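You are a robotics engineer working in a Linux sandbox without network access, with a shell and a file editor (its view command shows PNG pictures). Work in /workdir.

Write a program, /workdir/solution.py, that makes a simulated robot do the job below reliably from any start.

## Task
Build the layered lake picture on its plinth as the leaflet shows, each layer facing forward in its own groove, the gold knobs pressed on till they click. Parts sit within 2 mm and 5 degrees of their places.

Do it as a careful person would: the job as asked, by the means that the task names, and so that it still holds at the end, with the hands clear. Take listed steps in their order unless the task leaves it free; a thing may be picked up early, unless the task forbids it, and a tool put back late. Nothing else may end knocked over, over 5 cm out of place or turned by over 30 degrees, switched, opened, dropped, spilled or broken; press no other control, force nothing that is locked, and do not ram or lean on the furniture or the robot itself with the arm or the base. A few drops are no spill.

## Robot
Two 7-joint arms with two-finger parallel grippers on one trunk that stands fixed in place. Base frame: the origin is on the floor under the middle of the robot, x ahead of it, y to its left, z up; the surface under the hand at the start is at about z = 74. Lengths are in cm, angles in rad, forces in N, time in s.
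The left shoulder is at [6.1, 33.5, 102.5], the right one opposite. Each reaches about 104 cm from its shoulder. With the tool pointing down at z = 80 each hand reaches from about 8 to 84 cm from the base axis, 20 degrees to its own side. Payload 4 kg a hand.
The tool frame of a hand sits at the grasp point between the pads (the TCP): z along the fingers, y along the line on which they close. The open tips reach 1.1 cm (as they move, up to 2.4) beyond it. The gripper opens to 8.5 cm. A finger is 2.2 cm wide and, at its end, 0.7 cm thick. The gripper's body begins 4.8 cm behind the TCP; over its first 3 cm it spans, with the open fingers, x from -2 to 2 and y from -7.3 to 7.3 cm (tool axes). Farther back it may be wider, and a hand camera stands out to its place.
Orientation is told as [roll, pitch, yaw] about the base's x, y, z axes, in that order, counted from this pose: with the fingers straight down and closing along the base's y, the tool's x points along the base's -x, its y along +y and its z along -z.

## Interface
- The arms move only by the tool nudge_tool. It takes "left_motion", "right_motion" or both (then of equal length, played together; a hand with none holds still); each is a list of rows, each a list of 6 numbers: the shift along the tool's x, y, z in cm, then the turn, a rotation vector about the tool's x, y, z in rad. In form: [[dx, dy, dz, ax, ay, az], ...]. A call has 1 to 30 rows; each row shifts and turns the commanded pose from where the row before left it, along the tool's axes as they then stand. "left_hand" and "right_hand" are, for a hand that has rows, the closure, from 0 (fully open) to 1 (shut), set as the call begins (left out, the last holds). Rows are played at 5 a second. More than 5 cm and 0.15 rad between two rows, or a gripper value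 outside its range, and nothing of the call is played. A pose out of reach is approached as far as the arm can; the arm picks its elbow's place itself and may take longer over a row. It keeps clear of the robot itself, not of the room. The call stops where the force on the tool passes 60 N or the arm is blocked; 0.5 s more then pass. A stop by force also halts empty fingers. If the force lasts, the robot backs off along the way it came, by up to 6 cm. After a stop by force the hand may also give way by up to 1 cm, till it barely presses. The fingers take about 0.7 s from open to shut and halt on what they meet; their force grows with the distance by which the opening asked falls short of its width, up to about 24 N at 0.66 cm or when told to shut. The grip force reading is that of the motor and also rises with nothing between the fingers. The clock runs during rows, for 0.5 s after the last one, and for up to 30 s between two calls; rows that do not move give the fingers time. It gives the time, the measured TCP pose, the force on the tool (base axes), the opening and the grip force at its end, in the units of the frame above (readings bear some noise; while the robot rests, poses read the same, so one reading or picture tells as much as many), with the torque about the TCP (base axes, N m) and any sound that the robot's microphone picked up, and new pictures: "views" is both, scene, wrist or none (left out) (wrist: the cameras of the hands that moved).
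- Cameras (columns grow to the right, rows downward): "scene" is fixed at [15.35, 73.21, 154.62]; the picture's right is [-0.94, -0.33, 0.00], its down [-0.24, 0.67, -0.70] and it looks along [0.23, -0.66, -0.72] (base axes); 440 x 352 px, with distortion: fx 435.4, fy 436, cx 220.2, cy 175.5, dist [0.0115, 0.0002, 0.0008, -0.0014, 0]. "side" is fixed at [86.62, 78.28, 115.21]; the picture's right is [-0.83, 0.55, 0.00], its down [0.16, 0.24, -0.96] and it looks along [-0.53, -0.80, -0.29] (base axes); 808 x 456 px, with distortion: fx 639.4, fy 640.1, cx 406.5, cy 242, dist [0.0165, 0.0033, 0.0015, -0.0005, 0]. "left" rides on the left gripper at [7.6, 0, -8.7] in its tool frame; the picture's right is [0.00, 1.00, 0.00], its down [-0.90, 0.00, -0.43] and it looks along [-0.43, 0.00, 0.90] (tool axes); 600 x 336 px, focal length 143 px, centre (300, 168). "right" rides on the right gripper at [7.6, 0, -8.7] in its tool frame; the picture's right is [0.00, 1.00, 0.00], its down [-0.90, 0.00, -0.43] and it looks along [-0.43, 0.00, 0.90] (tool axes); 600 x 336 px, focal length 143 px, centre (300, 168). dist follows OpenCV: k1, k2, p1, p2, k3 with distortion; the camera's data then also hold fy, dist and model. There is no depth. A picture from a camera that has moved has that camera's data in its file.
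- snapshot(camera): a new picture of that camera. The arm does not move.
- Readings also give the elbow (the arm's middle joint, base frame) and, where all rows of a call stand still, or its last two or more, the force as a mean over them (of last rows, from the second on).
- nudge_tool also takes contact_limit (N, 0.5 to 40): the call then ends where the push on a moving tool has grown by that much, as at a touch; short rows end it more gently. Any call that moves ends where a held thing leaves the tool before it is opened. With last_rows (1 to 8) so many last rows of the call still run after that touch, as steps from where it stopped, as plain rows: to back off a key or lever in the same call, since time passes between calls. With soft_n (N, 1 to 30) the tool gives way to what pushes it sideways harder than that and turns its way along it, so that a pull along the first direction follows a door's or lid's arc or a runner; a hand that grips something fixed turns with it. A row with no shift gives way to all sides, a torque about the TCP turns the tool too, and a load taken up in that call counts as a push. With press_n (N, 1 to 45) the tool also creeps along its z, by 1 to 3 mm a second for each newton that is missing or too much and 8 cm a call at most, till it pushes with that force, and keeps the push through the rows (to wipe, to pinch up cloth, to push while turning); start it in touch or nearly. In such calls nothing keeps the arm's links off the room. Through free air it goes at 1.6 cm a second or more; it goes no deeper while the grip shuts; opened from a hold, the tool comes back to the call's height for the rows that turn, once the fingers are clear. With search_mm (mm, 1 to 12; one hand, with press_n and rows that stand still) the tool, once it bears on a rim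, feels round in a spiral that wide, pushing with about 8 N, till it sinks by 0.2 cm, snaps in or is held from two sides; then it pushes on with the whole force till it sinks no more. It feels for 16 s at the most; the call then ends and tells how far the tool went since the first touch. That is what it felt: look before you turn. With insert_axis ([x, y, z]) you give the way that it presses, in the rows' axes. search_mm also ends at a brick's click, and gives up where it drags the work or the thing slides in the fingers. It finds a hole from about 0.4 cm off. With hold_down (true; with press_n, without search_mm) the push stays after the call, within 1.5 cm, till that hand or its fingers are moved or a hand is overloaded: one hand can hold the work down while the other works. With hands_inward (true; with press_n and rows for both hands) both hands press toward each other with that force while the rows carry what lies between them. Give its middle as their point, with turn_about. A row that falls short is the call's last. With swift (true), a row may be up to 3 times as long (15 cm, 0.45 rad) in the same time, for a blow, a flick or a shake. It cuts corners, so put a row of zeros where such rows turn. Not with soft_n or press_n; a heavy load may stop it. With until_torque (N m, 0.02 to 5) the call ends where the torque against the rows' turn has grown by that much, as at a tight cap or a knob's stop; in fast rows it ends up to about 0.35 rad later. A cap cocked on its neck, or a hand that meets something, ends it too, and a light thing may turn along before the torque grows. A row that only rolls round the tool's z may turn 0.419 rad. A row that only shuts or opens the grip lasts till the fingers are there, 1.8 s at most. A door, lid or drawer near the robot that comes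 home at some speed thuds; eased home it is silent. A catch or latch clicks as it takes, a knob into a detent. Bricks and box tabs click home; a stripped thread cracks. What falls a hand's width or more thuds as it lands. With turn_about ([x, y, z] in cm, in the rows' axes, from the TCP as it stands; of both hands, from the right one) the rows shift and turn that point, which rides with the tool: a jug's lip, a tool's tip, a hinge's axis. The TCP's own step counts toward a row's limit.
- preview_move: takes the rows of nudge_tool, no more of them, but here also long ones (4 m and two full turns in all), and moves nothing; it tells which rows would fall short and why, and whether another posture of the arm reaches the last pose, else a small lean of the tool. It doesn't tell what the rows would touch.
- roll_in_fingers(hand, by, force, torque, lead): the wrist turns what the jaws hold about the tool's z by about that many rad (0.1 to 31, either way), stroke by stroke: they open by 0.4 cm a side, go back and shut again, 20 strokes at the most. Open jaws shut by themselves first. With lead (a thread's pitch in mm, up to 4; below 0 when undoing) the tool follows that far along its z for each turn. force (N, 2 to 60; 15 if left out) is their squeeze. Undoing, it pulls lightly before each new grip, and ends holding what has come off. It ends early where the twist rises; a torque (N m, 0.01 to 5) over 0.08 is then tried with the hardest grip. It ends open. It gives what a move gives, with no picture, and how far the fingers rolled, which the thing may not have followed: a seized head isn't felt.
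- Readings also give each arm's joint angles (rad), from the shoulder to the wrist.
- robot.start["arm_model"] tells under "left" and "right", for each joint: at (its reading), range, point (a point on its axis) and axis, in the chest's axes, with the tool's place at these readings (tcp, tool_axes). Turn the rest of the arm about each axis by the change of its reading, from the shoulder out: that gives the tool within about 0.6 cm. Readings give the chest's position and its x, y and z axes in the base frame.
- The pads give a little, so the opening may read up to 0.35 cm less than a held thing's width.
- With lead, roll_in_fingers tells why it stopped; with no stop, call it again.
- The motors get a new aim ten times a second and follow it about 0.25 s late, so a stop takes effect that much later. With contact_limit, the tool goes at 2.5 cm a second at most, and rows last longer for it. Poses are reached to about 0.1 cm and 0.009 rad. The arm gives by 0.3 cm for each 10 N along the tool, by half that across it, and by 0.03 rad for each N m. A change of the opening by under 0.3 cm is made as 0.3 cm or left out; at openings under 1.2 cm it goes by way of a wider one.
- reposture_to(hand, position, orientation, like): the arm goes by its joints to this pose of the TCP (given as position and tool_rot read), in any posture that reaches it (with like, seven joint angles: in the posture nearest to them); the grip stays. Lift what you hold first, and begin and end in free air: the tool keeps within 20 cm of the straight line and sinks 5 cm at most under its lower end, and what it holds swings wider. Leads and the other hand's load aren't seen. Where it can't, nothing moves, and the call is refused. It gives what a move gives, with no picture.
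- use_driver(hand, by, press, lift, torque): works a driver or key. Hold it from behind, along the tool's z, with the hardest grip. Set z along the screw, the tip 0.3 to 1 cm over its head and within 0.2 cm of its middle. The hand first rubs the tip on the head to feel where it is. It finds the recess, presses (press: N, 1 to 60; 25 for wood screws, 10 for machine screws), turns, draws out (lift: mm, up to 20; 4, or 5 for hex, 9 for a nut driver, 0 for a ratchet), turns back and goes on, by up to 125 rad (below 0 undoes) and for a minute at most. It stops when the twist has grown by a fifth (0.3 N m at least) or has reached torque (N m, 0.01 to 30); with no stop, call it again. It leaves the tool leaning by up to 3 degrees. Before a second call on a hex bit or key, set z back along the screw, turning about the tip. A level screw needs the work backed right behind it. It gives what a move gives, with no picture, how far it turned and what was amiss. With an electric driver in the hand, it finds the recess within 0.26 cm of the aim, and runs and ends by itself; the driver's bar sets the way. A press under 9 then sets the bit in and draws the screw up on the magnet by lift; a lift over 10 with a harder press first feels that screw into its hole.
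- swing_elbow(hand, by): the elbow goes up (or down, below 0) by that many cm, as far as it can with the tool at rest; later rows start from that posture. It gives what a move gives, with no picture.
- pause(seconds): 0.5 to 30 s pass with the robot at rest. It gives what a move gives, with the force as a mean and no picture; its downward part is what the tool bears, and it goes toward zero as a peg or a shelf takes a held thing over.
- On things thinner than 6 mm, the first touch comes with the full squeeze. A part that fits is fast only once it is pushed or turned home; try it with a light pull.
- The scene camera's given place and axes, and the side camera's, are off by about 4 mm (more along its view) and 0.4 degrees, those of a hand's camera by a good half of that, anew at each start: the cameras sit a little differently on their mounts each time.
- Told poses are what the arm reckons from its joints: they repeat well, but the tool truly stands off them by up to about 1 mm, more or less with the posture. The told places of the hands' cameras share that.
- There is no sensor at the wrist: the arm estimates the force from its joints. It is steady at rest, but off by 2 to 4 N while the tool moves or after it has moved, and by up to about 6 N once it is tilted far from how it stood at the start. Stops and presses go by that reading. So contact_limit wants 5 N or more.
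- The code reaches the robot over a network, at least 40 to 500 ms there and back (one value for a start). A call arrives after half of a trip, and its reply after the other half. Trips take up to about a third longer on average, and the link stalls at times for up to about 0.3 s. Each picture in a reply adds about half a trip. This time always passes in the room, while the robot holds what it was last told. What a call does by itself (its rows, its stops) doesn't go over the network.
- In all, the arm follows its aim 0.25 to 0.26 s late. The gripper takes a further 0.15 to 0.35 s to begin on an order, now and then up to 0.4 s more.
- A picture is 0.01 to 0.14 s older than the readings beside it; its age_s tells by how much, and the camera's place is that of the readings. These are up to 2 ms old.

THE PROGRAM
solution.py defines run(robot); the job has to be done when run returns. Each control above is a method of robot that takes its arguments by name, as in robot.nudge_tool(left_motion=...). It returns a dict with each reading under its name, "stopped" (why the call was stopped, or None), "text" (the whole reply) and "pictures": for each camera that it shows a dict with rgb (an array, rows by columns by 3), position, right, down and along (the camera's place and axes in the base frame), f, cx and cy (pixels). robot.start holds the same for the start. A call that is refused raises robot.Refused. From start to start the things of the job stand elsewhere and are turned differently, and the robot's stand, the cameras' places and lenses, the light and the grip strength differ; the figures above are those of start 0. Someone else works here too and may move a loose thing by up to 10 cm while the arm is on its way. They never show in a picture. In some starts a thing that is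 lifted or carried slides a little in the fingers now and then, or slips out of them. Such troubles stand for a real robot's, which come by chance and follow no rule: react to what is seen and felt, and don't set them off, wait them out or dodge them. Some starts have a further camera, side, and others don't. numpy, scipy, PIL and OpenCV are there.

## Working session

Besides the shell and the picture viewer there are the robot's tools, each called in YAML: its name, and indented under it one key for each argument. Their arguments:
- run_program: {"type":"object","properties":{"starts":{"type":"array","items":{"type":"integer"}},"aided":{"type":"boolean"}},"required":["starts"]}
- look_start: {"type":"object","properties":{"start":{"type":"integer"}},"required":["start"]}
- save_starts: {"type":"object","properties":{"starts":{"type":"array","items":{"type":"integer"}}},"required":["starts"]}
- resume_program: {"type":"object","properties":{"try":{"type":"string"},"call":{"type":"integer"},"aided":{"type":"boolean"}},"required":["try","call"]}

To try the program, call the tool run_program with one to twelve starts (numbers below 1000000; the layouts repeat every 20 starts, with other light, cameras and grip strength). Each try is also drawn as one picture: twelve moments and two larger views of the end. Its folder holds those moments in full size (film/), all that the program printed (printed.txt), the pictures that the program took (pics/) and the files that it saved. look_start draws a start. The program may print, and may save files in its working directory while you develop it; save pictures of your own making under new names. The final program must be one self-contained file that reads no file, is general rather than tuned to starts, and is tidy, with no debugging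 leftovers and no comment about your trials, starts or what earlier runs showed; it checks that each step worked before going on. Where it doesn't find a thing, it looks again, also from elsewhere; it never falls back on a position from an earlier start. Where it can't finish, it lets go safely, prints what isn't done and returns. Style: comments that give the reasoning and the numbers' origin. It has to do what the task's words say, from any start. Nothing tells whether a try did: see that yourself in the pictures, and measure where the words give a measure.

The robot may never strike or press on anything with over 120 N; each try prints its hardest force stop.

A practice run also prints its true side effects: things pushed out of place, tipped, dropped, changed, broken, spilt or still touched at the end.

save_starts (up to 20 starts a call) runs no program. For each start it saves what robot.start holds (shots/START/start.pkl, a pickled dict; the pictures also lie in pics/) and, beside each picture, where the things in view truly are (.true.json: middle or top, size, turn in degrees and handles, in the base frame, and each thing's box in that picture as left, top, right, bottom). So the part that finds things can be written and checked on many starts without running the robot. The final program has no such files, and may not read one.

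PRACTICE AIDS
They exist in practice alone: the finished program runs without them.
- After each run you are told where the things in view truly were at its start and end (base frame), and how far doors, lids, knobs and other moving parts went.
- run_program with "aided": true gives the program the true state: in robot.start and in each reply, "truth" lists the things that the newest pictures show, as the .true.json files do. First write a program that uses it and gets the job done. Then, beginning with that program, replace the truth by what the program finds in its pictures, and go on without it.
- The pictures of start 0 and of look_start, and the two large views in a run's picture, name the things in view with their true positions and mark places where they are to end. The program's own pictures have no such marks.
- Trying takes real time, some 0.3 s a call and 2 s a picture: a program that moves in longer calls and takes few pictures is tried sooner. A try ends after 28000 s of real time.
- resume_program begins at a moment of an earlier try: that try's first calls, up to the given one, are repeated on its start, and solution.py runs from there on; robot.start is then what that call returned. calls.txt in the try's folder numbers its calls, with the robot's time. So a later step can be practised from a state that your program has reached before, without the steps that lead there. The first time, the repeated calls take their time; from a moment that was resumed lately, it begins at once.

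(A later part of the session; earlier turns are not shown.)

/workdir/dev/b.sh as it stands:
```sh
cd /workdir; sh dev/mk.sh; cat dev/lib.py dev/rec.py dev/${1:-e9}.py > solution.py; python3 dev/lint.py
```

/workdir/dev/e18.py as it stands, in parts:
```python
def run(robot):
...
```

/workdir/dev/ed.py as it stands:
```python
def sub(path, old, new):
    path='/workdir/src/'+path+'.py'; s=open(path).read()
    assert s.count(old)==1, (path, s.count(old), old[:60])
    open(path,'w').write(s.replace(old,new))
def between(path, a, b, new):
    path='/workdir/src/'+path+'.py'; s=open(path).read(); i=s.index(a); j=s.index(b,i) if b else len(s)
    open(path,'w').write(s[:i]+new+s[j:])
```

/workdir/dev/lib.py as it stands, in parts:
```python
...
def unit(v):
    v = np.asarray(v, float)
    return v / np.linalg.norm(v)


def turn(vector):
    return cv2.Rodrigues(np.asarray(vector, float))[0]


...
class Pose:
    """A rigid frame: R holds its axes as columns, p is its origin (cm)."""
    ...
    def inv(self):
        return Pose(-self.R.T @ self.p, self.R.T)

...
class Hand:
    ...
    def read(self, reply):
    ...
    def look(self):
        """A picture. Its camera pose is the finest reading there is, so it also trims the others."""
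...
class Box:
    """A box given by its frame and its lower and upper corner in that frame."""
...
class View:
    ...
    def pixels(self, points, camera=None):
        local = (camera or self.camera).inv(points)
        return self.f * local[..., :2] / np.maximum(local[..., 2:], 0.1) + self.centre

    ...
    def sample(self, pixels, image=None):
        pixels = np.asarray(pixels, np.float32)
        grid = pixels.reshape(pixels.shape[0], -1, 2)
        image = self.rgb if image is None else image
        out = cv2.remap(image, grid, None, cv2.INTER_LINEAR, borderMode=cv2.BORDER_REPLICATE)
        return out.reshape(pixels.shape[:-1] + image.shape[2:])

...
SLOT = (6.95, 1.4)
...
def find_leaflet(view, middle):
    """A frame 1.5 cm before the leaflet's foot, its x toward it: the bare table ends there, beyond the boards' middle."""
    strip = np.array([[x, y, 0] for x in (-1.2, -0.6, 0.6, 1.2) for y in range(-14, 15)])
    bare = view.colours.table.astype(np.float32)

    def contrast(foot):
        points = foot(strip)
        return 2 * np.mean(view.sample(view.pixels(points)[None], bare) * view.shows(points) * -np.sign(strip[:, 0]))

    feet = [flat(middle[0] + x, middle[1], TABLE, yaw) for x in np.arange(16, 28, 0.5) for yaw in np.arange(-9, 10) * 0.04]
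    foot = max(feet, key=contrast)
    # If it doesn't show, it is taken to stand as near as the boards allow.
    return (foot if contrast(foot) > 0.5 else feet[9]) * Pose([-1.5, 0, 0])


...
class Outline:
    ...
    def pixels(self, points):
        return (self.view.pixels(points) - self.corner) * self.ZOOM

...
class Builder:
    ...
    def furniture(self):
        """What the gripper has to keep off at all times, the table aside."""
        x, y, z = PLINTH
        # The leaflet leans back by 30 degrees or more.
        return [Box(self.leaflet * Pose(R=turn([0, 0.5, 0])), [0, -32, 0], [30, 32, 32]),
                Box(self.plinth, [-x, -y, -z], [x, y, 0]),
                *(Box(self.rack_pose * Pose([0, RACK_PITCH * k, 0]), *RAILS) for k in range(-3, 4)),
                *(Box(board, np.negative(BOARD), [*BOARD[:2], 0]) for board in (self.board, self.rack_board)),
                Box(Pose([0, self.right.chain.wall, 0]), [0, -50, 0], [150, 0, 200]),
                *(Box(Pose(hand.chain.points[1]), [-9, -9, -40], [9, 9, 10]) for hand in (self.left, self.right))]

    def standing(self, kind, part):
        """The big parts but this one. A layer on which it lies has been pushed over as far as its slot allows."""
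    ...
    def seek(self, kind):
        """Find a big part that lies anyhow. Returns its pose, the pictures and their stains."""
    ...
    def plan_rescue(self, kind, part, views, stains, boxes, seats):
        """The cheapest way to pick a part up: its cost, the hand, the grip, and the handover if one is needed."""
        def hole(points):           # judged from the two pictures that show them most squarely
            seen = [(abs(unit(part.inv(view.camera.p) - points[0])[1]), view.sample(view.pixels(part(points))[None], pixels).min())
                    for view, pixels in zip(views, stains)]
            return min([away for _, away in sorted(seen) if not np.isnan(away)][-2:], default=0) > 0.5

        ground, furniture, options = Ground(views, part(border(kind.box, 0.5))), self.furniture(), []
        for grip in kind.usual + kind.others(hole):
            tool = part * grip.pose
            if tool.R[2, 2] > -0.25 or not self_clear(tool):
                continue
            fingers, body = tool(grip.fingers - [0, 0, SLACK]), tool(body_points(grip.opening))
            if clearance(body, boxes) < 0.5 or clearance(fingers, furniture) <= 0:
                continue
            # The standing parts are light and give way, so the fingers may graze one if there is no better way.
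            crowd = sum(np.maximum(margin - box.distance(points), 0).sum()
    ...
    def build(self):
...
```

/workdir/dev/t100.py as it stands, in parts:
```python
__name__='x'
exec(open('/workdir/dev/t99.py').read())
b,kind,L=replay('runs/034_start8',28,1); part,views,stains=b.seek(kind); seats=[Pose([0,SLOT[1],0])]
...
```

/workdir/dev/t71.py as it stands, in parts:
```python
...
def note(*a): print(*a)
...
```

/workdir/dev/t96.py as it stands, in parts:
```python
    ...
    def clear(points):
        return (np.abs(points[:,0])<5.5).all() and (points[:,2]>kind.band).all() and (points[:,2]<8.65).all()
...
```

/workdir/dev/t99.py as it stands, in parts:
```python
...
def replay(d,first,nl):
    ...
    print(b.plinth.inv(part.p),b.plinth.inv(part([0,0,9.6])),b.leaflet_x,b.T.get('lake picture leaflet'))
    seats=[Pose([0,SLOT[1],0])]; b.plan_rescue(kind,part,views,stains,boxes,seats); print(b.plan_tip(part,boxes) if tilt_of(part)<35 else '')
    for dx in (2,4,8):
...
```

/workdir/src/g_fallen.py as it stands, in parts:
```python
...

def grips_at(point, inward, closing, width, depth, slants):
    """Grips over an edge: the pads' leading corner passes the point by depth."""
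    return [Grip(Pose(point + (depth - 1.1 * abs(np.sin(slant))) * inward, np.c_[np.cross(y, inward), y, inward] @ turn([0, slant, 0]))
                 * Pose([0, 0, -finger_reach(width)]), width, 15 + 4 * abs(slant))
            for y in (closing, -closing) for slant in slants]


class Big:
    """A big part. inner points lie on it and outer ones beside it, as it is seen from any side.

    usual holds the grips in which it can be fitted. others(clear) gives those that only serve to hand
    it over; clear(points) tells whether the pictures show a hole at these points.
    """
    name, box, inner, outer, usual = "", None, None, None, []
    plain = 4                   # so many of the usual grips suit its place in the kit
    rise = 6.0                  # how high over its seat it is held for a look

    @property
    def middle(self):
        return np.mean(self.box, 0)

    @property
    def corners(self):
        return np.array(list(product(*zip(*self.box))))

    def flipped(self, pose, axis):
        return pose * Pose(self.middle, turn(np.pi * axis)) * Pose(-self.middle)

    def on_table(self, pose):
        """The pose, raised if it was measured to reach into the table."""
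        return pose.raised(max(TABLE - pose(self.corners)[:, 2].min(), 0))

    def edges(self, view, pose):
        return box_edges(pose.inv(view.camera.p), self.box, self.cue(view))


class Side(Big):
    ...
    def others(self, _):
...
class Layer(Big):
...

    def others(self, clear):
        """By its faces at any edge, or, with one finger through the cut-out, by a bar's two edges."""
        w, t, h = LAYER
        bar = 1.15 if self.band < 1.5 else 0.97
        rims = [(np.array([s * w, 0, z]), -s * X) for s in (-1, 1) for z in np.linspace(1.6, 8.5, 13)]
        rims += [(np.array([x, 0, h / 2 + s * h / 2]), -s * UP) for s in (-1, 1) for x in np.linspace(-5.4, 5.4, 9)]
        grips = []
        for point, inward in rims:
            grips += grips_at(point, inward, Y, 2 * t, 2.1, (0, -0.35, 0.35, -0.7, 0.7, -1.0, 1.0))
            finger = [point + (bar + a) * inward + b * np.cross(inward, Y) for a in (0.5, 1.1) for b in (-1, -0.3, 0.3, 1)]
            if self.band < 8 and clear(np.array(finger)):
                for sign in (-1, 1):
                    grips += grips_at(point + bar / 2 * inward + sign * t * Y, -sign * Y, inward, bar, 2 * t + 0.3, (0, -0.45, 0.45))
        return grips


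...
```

```bash
cd /workdir; python3 - <<'E'
exec(open('/workdir/dev/ed.py').read())
sub('g_fallen',"""others(clear) gives those that only serve to hand
    it over; clear(points) tells whether the pictures show a hole at these points.""","""others(solid) gives those that only serve to hand
    it over; solid(points) tells what share of these points the pictures don't show to lie in a hole.""")
sub('g_fallen',"def others(self, clear):","def others(self, solid):")
sub('g_fallen',"""            if self.band < 8 and clear(np.array(finger)):
                for sign in (-1, 1):
                    grips += grips_at(point + bar / 2 * inward + sign * t * Y, -sign * Y, inward, bar, 2 * t + 0.3, (0, -0.45, 0.45))
""","""            doubt = solid(np.array(finger)) if self.band < 8 else 1
            for sign in (-1, 1) if doubt <= 0.5 else ():
                middle = point + bar / 2 * inward + sign * t * Y
                grips += grips_at(middle, -sign * Y, inward, bar, 2 * t + 0.3, (0, -0.45, 0.45), 60 * doubt)
""")
sub('g_fallen',"def grips_at(point, inward, closing, width, depth, slants):","def grips_at(point, inward, closing, width, depth, slants, flaw=0.0):")
sub('g_fallen',"width, 15 + 4 * abs(slant))","width, flaw + 15 + 4 * abs(slant))")
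between('n_rescue',"        def hole(points):","        ground, furniture, options","""        def solid(points):          # judged from the two pictures that show them most squarely; what none shows counts half
            best = sorted(zip(views, stains), key=lambda seen: -abs(unit(part.inv(seen[0].camera.p) - points[0])[1]))
            seen = np.array([view.sample(view.pixels(part(points))[None], pixels)[0] for view, pixels in best])
            return np.mean([np.mean(away[:2] <= 0.5) if len(away) else 0.5 for away in (v[~np.isnan(v)] for v in seen.T)])

""")
sub('n_rescue',"kind.others(hole)","kind.others(solid)")
sub('n_rescue',"""        # The leaflet leans back by 30 degrees or more.
        return [Box(self.leaflet * Pose(R=turn([0, 0.5, 0]))""","""        # The leaflet leans back by 35 degrees.
        return [Box(self.leaflet * Pose(R=turn([0, 0.6, 0]))""")
sub('e_plan',"A frame 1.5 cm before","A frame 1.2 cm before")
sub('e_plan',"Pose([-1.5, 0, 0])","Pose([-1.2, 0, 0])")
E
grep -n "def others" src/g_fallen.py; sh dev/b.sh; cat > dev/t102.py <<'E'
__name__='x'
exec(open('/workdir/dev/t99.py').read())
for path,k,n in (('runs/036_start8',28,1),('runs/036_start4',68,2),('runs/036_start4',37,1)):
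    b,kind,L=replay(path,k,n); b.leaflet=find_leaflet(L[0]['v'],(b.board.p+b.rack_board.p)/2)
    part,views,stains=b.seek(kind); seats=[Pose([0,SLOT[1],0])]
    t=time.time(); b.plan_rescue(kind,part,views,stains,b.furniture()+b.standing(kind,part),seats); print(time.time()-t)
E
timeout 550 python3 dev/t102.py 2>&1 | cut -c1-400 | tail -20
```

```text
121:    def others(self, _):
167:    def others(self, solid):
213:    def others(_):
never used: ['TRUTH', 'os', 'run', 'truth']
unused in cue {'view'}
  sought mountain layer 4 [63.59 -0.99 74.24] tilt 94 cost 0.06
  sought mountain layer 4 [63.53 -0.98 74.09] tilt 92 cost 0.02
  found 35 [63.64 -1.   74.22] tilt 90 yaw -83 376 440
  plan cost 27.1 left [-5.96 -1.95  7.35] [0. 1. 0.] 0.97 tilt 1 0
0.5942733287811279
  sought pines layer 4 [32.48 -8.96 75.07] tilt 78 cost 0.06
  sought pines layer 4 [32.28 -8.96 74.99] tilt 82 cost 0.02
  found 75 [32.35 -9.   75.1 ] tilt 79 yaw 119 363 440
  plan cost 42.8 left [-5.96 -1.95  7.35] [0. 1. 0.] 0.97 tilt 11 0
3.654162883758545
  sought mountain layer 4 [33.15 -8.56 75.3 ] tilt 78 cost 0.04
  sought mountain layer 4 [32.96 -8.29 75.15] tilt 78 cost 0.00
  found 44 [33.09 -8.37 75.23] tilt 77 yaw 119 433 440
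  plan cost 27.8 left [ 4.05 -1.95  9.12] [0. 1. 0.] 0.97 tilt 13 2
3.5646462440490723
```

```bash
cd /workdir; cat dev/mk.sh; cat > dev/fin.py <<'E'
import re,glob,ast
src=''.join(open(f).read() for f in sorted(glob.glob('/workdir/src/*.py')))
out=[]
for l in src.split('\n'):
    s=l.strip()
    if s.startswith('note(') or s.startswith('print("!!"') or s=='self.active.look()': continue
    out.append(l)
text=open('/workdir/dev/doc.txt').read()+'\n'.join(out).rstrip('\n')+'\n\n\ndef run(robot):\n    Builder(robot).build()\n'
ast.parse(text)
assert 'note(' not in text and 'traceback' not in text and '.index,' not in text
open('/workdir/dev/final.py','w').write(text)
long=[(i+1,len(l)) for i,l in enumerate(text.split('\n')) if len(l)>125]
print(len(text.split('\n')),'lines; long:',long)
E
cat > dev/doc.txt <<'E'
"""Builds the layered lake picture on its plinth, in the leaflet's order.

The two grooved sides go into the plinth's slots; the seven layers, from the sky at the back to the
window mount in front, into their grooves; the top plate onto the sides' pins; a gold knob is pressed
on each pin till it clicks; the green and the pink rose go into the holes before the frame.

Everything is found with the hand cameras: first coarsely, by colour, in a plan of the table, then
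finely, by fitting a model of the part's edges to a near picture. What is left of the error is felt
out with light touches. Each step is checked, and begun afresh where it failed; a part that has
slipped is sought and picked up again.

Lengths are in cm, angles in rad, forces in N. The parts' sizes and colours were measured on the
kit; the gripper's and the cameras' come from the robot's description.
"""
E
python3 dev/fin.py; python3 -m pyflakes dev/final.py 2>&1 | head; cat dev/lint.py | head -40
```

```text
cd /workdir; cat src/[a-y]_*.py > dev/lib.py
2656 lines; long: [(1190, 131), (1337, 135), (1530, 127), (1686, 128), (1698, 126), (1765, 126), (1912, 132), (1964, 126), (2037, 139), (2088, 127), (2094, 130), (2101, 126), (2115, 127), (2121, 135), (2122, 129), (2144, 130), (2161, 138), (2165, 127), (2188, 127), (2234, 127), (2243, 129), (2288, 129), (2380, 136), (2458, 131), (2472, 131), (2521, 128)]
python3.13: No module named pyflakes
import ast,builtins,symtable,sys,re
f=sys.argv[1] if len(sys.argv)>1 else 'solution.py'; src=open(f).read(); tree=ast.parse(src)
top=symtable.symtable(src,f,'exec'); known={s.get_name() for s in top.get_symbols() if s.is_assigned() or s.is_imported() or s.is_namespace()}|set(dir(builtins))
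def walk(t):
    for s in t.get_symbols():
        if s.is_referenced() and s.is_global() and s.get_name() not in known: print('UNDEFINED',s.get_name(),'in',t.get_name(),t.get_lineno())
    for c in t.get_children(): walk(c)
def kids(t):
    for c in t.get_children(): yield c; yield from kids(c)
walk(top)
stored={n.attr for n in ast.walk(tree) if isinstance(n,ast.Attribute) and isinstance(n.ctx,ast.Store)}
defs={n.name for n in ast.walk(tree) if isinstance(n,(ast.FunctionDef,ast.ClassDef))}
cls={t.id for c in ast.walk(tree) if isinstance(c,ast.ClassDef) for a in c.body if isinstance(a,ast.Assign) for x in a.targets for t in ast.walk(x) if isinstance(t,ast.Name)}
loads=[n for n in ast.walk(tree) if isinstance(n,ast.Attribute) and isinstance(n.ctx,ast.Load)]
for n in loads:
    if isinstance(n.value,ast.Name) and n.value.id in('self','hand','kind','view','outline','Knob') and n.attr not in stored|defs|cls: print('NO ATTRIBUTE',n.value.id,n.attr,n.lineno)
used={n.attr for n in loads}|{n.id for n in ast.walk(tree) if isinstance(n,ast.Name) and isinstance(n.ctx,ast.Load)}
print('never used:',sorted(x for x in (defs|stored|cls|(known-set(dir(builtins))))-used if not x.startswith('__')))
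# argument counts of calls to own functions and methods
sig={}
for c in ast.walk(tree):
    if isinstance(c,(ast.Module,ast.ClassDef)):
        for d in c.body:
            if isinstance(d,ast.FunctionDef):
                k=isinstance(c,ast.ClassDef) and not any(getattr(x,'id','')=='staticmethod' for x in d.decorator_list)
                a=d.args; n=len(a.args)-k; sig.setdefault(d.name,[]).append((n-len(a.defaults),99 if a.vararg else n))
for n in ast.walk(tree):
    if isinstance(n,ast.Call) and not any(isinstance(a,ast.Starred) for a in n.args):
        name=n.func.id if isinstance(n.func,ast.Name) else n.func.attr if isinstance(n.func,ast.Attribute) and getattr(n.func.value,'id','')!='np' else None
        if name in sig and name!='inv' and not any(lo<=len(n.args)+len(n.keywords) and len(n.args)<=hi for lo,hi in sig[name]): print('ARGS',name,n.lineno)

for d in ast.walk(tree):
    if isinstance(d,ast.FunctionDef):
        st={n.id for n in ast.walk(d) if isinstance(n,ast.Name) and isinstance(n.ctx,ast.Store)}|{a.arg for a in d.args.args}
        ld={n.id for n in ast.walk(d) if isinstance(n,ast.Name) and isinstance(n.ctx,ast.Load)}
        if st-ld-{'_','self'}: print('unused in',d.name,st-ld-{'_','self'})
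```

```bash
cd /workdir; sed -n 120,215p src/c_view.py; cat src/d_models.py
```

```text
    def placed(self, pose):
        return Edges(pose(self.points), self.along @ pose.R.T, self.out @ pose.R.T, self.cue, self.drop)

    def only(self, keep):
        return Edges(self.points[keep], self.along[keep], self.out[keep], self.cue, self.drop)


def segment(a, b, out, cue, drop, spacing=0.35):
    a, b = np.array(a, float), np.array(b, float)
    n = max(2, int(round(np.linalg.norm(b - a) / spacing)) + 1)
    return Edges(np.linspace(a, b, n), unit(b - a), np.array(out, float), cue, drop)


def circle(centre, radius, cue, drop, n=16):
    """A level circle; a negative radius makes it a hole."""
    angle = np.arange(n) * 2 * np.pi / n
    out = np.c_[np.cos(angle), np.sin(angle), np.zeros(n)]
    return Edges(np.array(centre) + abs(radius) * out, np.cross(UP, out), np.sign(radius) * out, cue, drop)


def measure(view, pose, edges, reach, boxes=()):
    """Find the edges near where the pose puts them.

    Returns the model points found, their picture normals, how far along these they lie,
    and how many were looked for.
    """
    world = pose(edges.points)
    at = view.pixels(world)
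    keep = view.shows(world, boxes)
    if not keep.any():
        return np.zeros((0, 3)), np.zeros((0, 2)), np.zeros(0), 0
    world, at = world[keep], at[keep]
    along = view.pixels(world + 0.01 * edges.along[keep] @ pose.R.T) - at
    along /= np.linalg.norm(along, axis=1, keepdims=True) + 1e-12
    normal = along[:, ::-1] * [1, -1]
    outward = view.pixels(world + 0.01 * edges.out[keep] @ pose.R.T) - at
    normal *= np.sign((normal * outward).sum(1, keepdims=True))
    steps = np.arange(-reach - 2.5, reach + 2.51, 0.5)
    line = at[:, None] + steps[:, None] * normal[:, None]
    profile = sum(view.sample(line + k * along[:, None]) for k in (-0.7, 0, 0.7)) / 3
    cue = edges.cue(profile)
    fall = cue[:, 3:-7] + cue[:, 2:-8] - cue[:, 7:-3] - cue[:, 8:-2]
    if fall.ndim == 3:
        fall = np.abs(fall).max(2)
    best = np.argmax(fall * (1 - 0.3 * (steps[5:-5] / reach) ** 2), 1)
    rows = np.arange(len(best))
    good = fall[rows, best] / 2 > edges.drop
    # Below a pixel: unmix each colour into the inner and the outer one. The shares need not add up to 1,
    # as the ground darkens toward a part; the fourth channel only holds them near it where the hues are alike.
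    window = profile[rows[:, None], best[:, None] + np.arange(1, 10)]
    window = np.concatenate([window, np.full(window.shape[:2] + (1,), 15.0)], -1)
    sides = np.stack([window[:, :2].mean(1), window[:, -2:].mean(1)], 1)
    mix = 1 - (window @ np.linalg.pinv(sides))[..., 0]
    centre = steps[best + 5]
    offset = centre + 1.75 - 0.5 * mix[:, 1:-1].sum(1)
    good &= np.abs(offset - centre) < 1.3
    return edges.points[keep][good], normal[good], ((at * normal).sum(1) + offset)[good], int(keep.sum())


class Fit:
    """Moves a model's numbers x till its edges lie on those in the pictures.

    place(x) gives a (camera, part) pose for each view; edges(view, part) gives the edges to seek.
    spread is how far each number is expected to be from its first guess; boxes(view) gives what is in the way.
    """

    def __init__(self, views, place, edges, guess, spread, reaches=(6, 3, 1.5), boxes=None):
        guess, spread = np.array(guess, float), np.array(spread, float)
        x = guess.copy()
        for reach in reaches:
            found, self.sought = [], 0
            for view, (camera, part) in zip(views, place(x)):
                seen_as = view.camera * camera.inv * part
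                parts = [measure(view, seen_as, e, reach, boxes(view) if boxes else ()) for e in edges(view, seen_as)]
                found.append([np.concatenate([p[i] for p in parts]) for i in range(3)])
                self.sought += sum(p[3] for p in parts)

            def misses(x):
                return np.concatenate([(view.pixels(part(points), camera) * normal).sum(1) - target
                                       for view, (camera, part), (points, normal, target)
                                       in zip(views, place(x), found)])

            miss = misses(x)
            J = np.stack([(misses(x + d) - miss) * 1e3 for d in np.diag(spread) * 1e-3], 1)
            step = np.zeros(len(x))
            # Outliers lose their say step by step; 0.5 px is an edge point's worth.
            for scale in reach * np.array([1.0, 0.6, 0.4, 0.3, 0.3]):
                weight = 1 / (1 + ((miss + J @ step) / scale) ** 2) ** 2 / 0.5 ** 2
                normal_matrix = J.T @ (J * weight[:, None]) + np.eye(len(x))
                step = -np.linalg.solve(normal_matrix, J.T @ (weight * miss) + (x - guess) / spread)
            x = x + step * spread
        self.x, self.miss, self.found = x, misses(x), found
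        self.error = np.sqrt(np.diag(np.linalg.inv(normal_matrix))) * spread
        self.count = int((np.abs(self.miss) < 0.8).sum())
        self.share = self.count / max(self.sought, 1)


# ---------------------------------------------------------------- the kit

PLINTH = (9.0, 5.4, 2.4)        # half length, half depth, height; its frame lies in its top
SLOT = (6.95, 1.4)
ROSE_HOLE = (4.0, -3.5)


def slab_edges(view, pose, half, height, cue, drop, way=1, corner=0.7, feet=True):
    """The outline of a slab, or with way = -1 of a window in it.

    Each side of the outline is a top edge, or the foot of a wall that is in sight.
    """
    eye, edges = pose.inv(view.camera.p), []
    for axis in (0, 1):
        for sign in (-1, 1):
            out, along = sign * np.eye(3)[axis], np.eye(3)[1 - axis] * (half[1 - axis] - corner)
            wall = way * (eye @ out - half[axis]) * height / (eye[2] + height) * view.f / eye[2]
            # A wall under 3 px wide blurs into its top edge.
            if wall < 0.5 or (wall > 3 if feet else wall < 1.5):
                middle = out * half[axis] - UP * height * (wall > 3)
                edges.append(segment(middle - along, middle + along, way * out, cue, drop))
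    return edges


def plinth_edges(view, pose):
    """The outline, and the rims of the dark slots and holes."""
    edges = slab_edges(view, pose, PLINTH[:2], PLINTH[2], woodness, 0.04)
    for sign in (-1, 1):
        x, y = sign * SLOT[0], SLOT[1]
        edges.append(circle([sign * ROSE_HOLE[0], ROSE_HOLE[1], 0], -0.32, any_change, 0.2, 8))
        for k in (-1, 1):
            edges.append(segment([x + k * 0.44, y - 1.6, 0], [x + k * 0.44, y + 1.6, 0], [-k, 0, 0], lightness, 0.2, 0.6))
            edges.append(segment([x - 0.15, y + k * 2.03, 0], [x + 0.15, y + k * 2.03, 0], [0, -k, 0], lightness, 0.2))
    return edges


# A side's frame lies where its tenon leaves the panel; x is the way that its grooves face.
PANEL = (0.435, 2.97, 9.8)      # half thickness, half width, height
RIB, TENON, PIN, PIN_RADIUS = 0.52, 1.4, 1.8, 0.4
SIDE_BOX = ([-PANEL[0], -PANEL[1], 0], [PANEL[0] + RIB, PANEL[1], PANEL[2]])


def lack_of_red(rgb):
    return -np.log(rgb[..., 0] + 10)


def side_edges(view, pose):
    """The outline of the teal panel. Ribs cover its inner face, so that never counts as teal."""
    t, w, h = PANEL
    eye = pose.inv(view.camera.p)
    back, near = eye[0] < -t, np.sign(eye[1])
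    end = abs(eye[1]) > w + 0.5

    def edge(a, b, out, spacing=0.35):
        return segment(a, b, out, lack_of_red, 0.15, spacing)

    edges = [edge([-t + 0.2, -near * w, h], [t - 0.2, -near * w, h], [0, -near, 0], 0.15)]
    if end:
        edges += [edge([t, near * w, 0.4], [t, near * w, h - 0.4], [1, 0, 0]),
                  edge([-t + 0.2, near * w, 0], [t - 0.2, near * w, 0], [0, 0, -1], 0.1),
                  segment([-t + 0.2, near * w, h], [t - 0.2, near * w, h], UP, any_change, 0.12, 0.1)]
    if back:
        edges += [edge([-t, -w + 0.3, 0], [-t, w - 0.3, 0], [0, 0, -1]),
                  edge([-t, -near * w, 0.4], [-t, -near * w, h - 0.4], [0, -near, 0])]
    else:
        edges += [edge([-t, sign * 1.2, h], [-t, sign * (w - 0.2), h], [-1, 0, 0]) for sign in (-1, 1)]
        if end:
            edges.append(edge([-t, near * w, 0.4], [-t, near * w, h - 0.4], [-1, 0, 0]))
    return edges


def held_side_edges(view, pose):
    """The edges that cross a side in the hand: its foot and its top, on the face under the camera."""
    t, w, h = PANEL
    eye = pose.inv(view.camera.p)
    if abs(eye[1]) > w:
        a, b = np.array([[0.2 - t, w, 0], [t - 0.2, w, 0]]) * [1, np.sign(eye[1]), 1]
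    else:
        a, b = np.array([[-t, 1.0, 0], [-t, 1.6, 0]])
    edges = [segment(a, b, -UP, lack_of_red, 0.15, 0.1), segment(a + h * UP, b + h * UP, UP, any_change, 0.12, 0.1)]
    return edges if abs(eye[1]) > w or eye[0] < 0 else edges[1:]       # the ribs hide the inner face


def top_edges(view, pose):
    """What shows of a standing side from above: the teal top's outline and the pin's far rim."""
    t, w, h = PANEL
    eye = pose.inv(view.camera.p)
    rim = circle([0, 0, h + PIN], PIN_RADIUS, woodness, 0.06, 16)
    edges = [rim.only(rim.out @ eye < 1.5)]
    for sign in (-1, 1):
        if eye[0] > -t - 0.3:
            edges.append(segment([-t, sign * 1.5, h], [-t, sign * (w - 0.2), h], [-1, 0, 0], lack_of_red, 0.15, 0.2))
        if sign * eye[1] < w + 0.3:
            edges.append(segment([0.2 - t, sign * w, h], [t - 0.2, sign * w, h], [0, sign, 0], lack_of_red, 0.15, 0.08))
    return edges


# A layer's frame lies in the middle of its lower edge; its front faces -y, as the plinth's does.
LAYER = (6.45, 0.15, 9.6)       # half width, half thickness, height
LAYER_BOX = ([-LAYER[0], -LAYER[1], 0], LAYER)
GROOVE_PITCH = 0.8


def layer_edges(view, pose):
    """The outline of a layer seen edge-on from above, where it stands out beyond the rack's rails."""
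    w, t, h = LAYER
    eye = pose.inv(view.camera.p)
    edges = []
    for end in (-1, 1):
        edges.append(segment([end * w, -0.06, h], [end * w, 0.06, h], [end, 0, 0], ink, 0.2, 0.03))
        for face in (-1, 1):
            inner = [end * w, face * t, 2.5] if face * eye[1] > t else [end * 4.3, face * t, h]
            edges.append(segment(inner, [end * (w - 0.2), face * t, h - 0.05], [0, face, 0], ink, 0.2,
                                 np.linalg.norm(np.subtract(inner, [end * w, 0, h])) / 7))
    return edges


def layer_corner(view, pose):
    """Of a layer in the hand, the lower corner under the camera ends the outline."""
    end = np.sign(pose.inv(view.camera.p)[0])
    return [segment([end * LAYER[0], -0.04, 0], [end * LAYER[0], 0.04, 0], [end, 0, 0], ink, 0.15, 0.02)]


RACK_PITCH = 3.8
RAILS = ([-5.05, -0.85, 0], [5.05, 0.85, 1.2])      # the pair that makes a slot


def leaning(way):
    """A layer that was brushed leans by 0.1 rad to the front (1) or the back (-1) of its slot."""
    return Pose(R=turn([0.1 * way, 0, 0]))


PLATE = (8.2, 2.8, 0.7)         # half length, half width, thickness; its frame lies in its top
WINDOW = (5.6, 2.05)
PLATE_BOX = ([-PLATE[0], -PLATE[1], -PLATE[2]], [PLATE[0], PLATE[1], 0])


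def plate_edges(view, pose, cue=woodness, drop=0.04, feet=True):
    return (slab_edges(view, pose, PLATE[:2], PLATE[2], cue, drop, 1, 0.5, feet)
            + slab_edges(view, pose, WINDOW, PLATE[2], cue, drop, -1, 0.5, feet))


def held_plate_edges(view, pose):
    """In the hand the plate may be seen against other wood."""
    return plate_edges(view, pose, any_change, 0.1) + [circle([s * SLOT[0], 0, 0], -0.44, any_change, 0.15) for s in (-1, 1)]


def fitted_plate_edges(view, pose):
    """On the frame the feet of the plate's walls are lost against the layers, so only top edges count."""
    return plate_edges(view, pose, any_change, 0.12, False)
```

```bash
cd /workdir; sh dev/b.sh
```

```text
never used: ['TRUTH', 'os', 'run', 'truth']
unused in cue {'view'}
```

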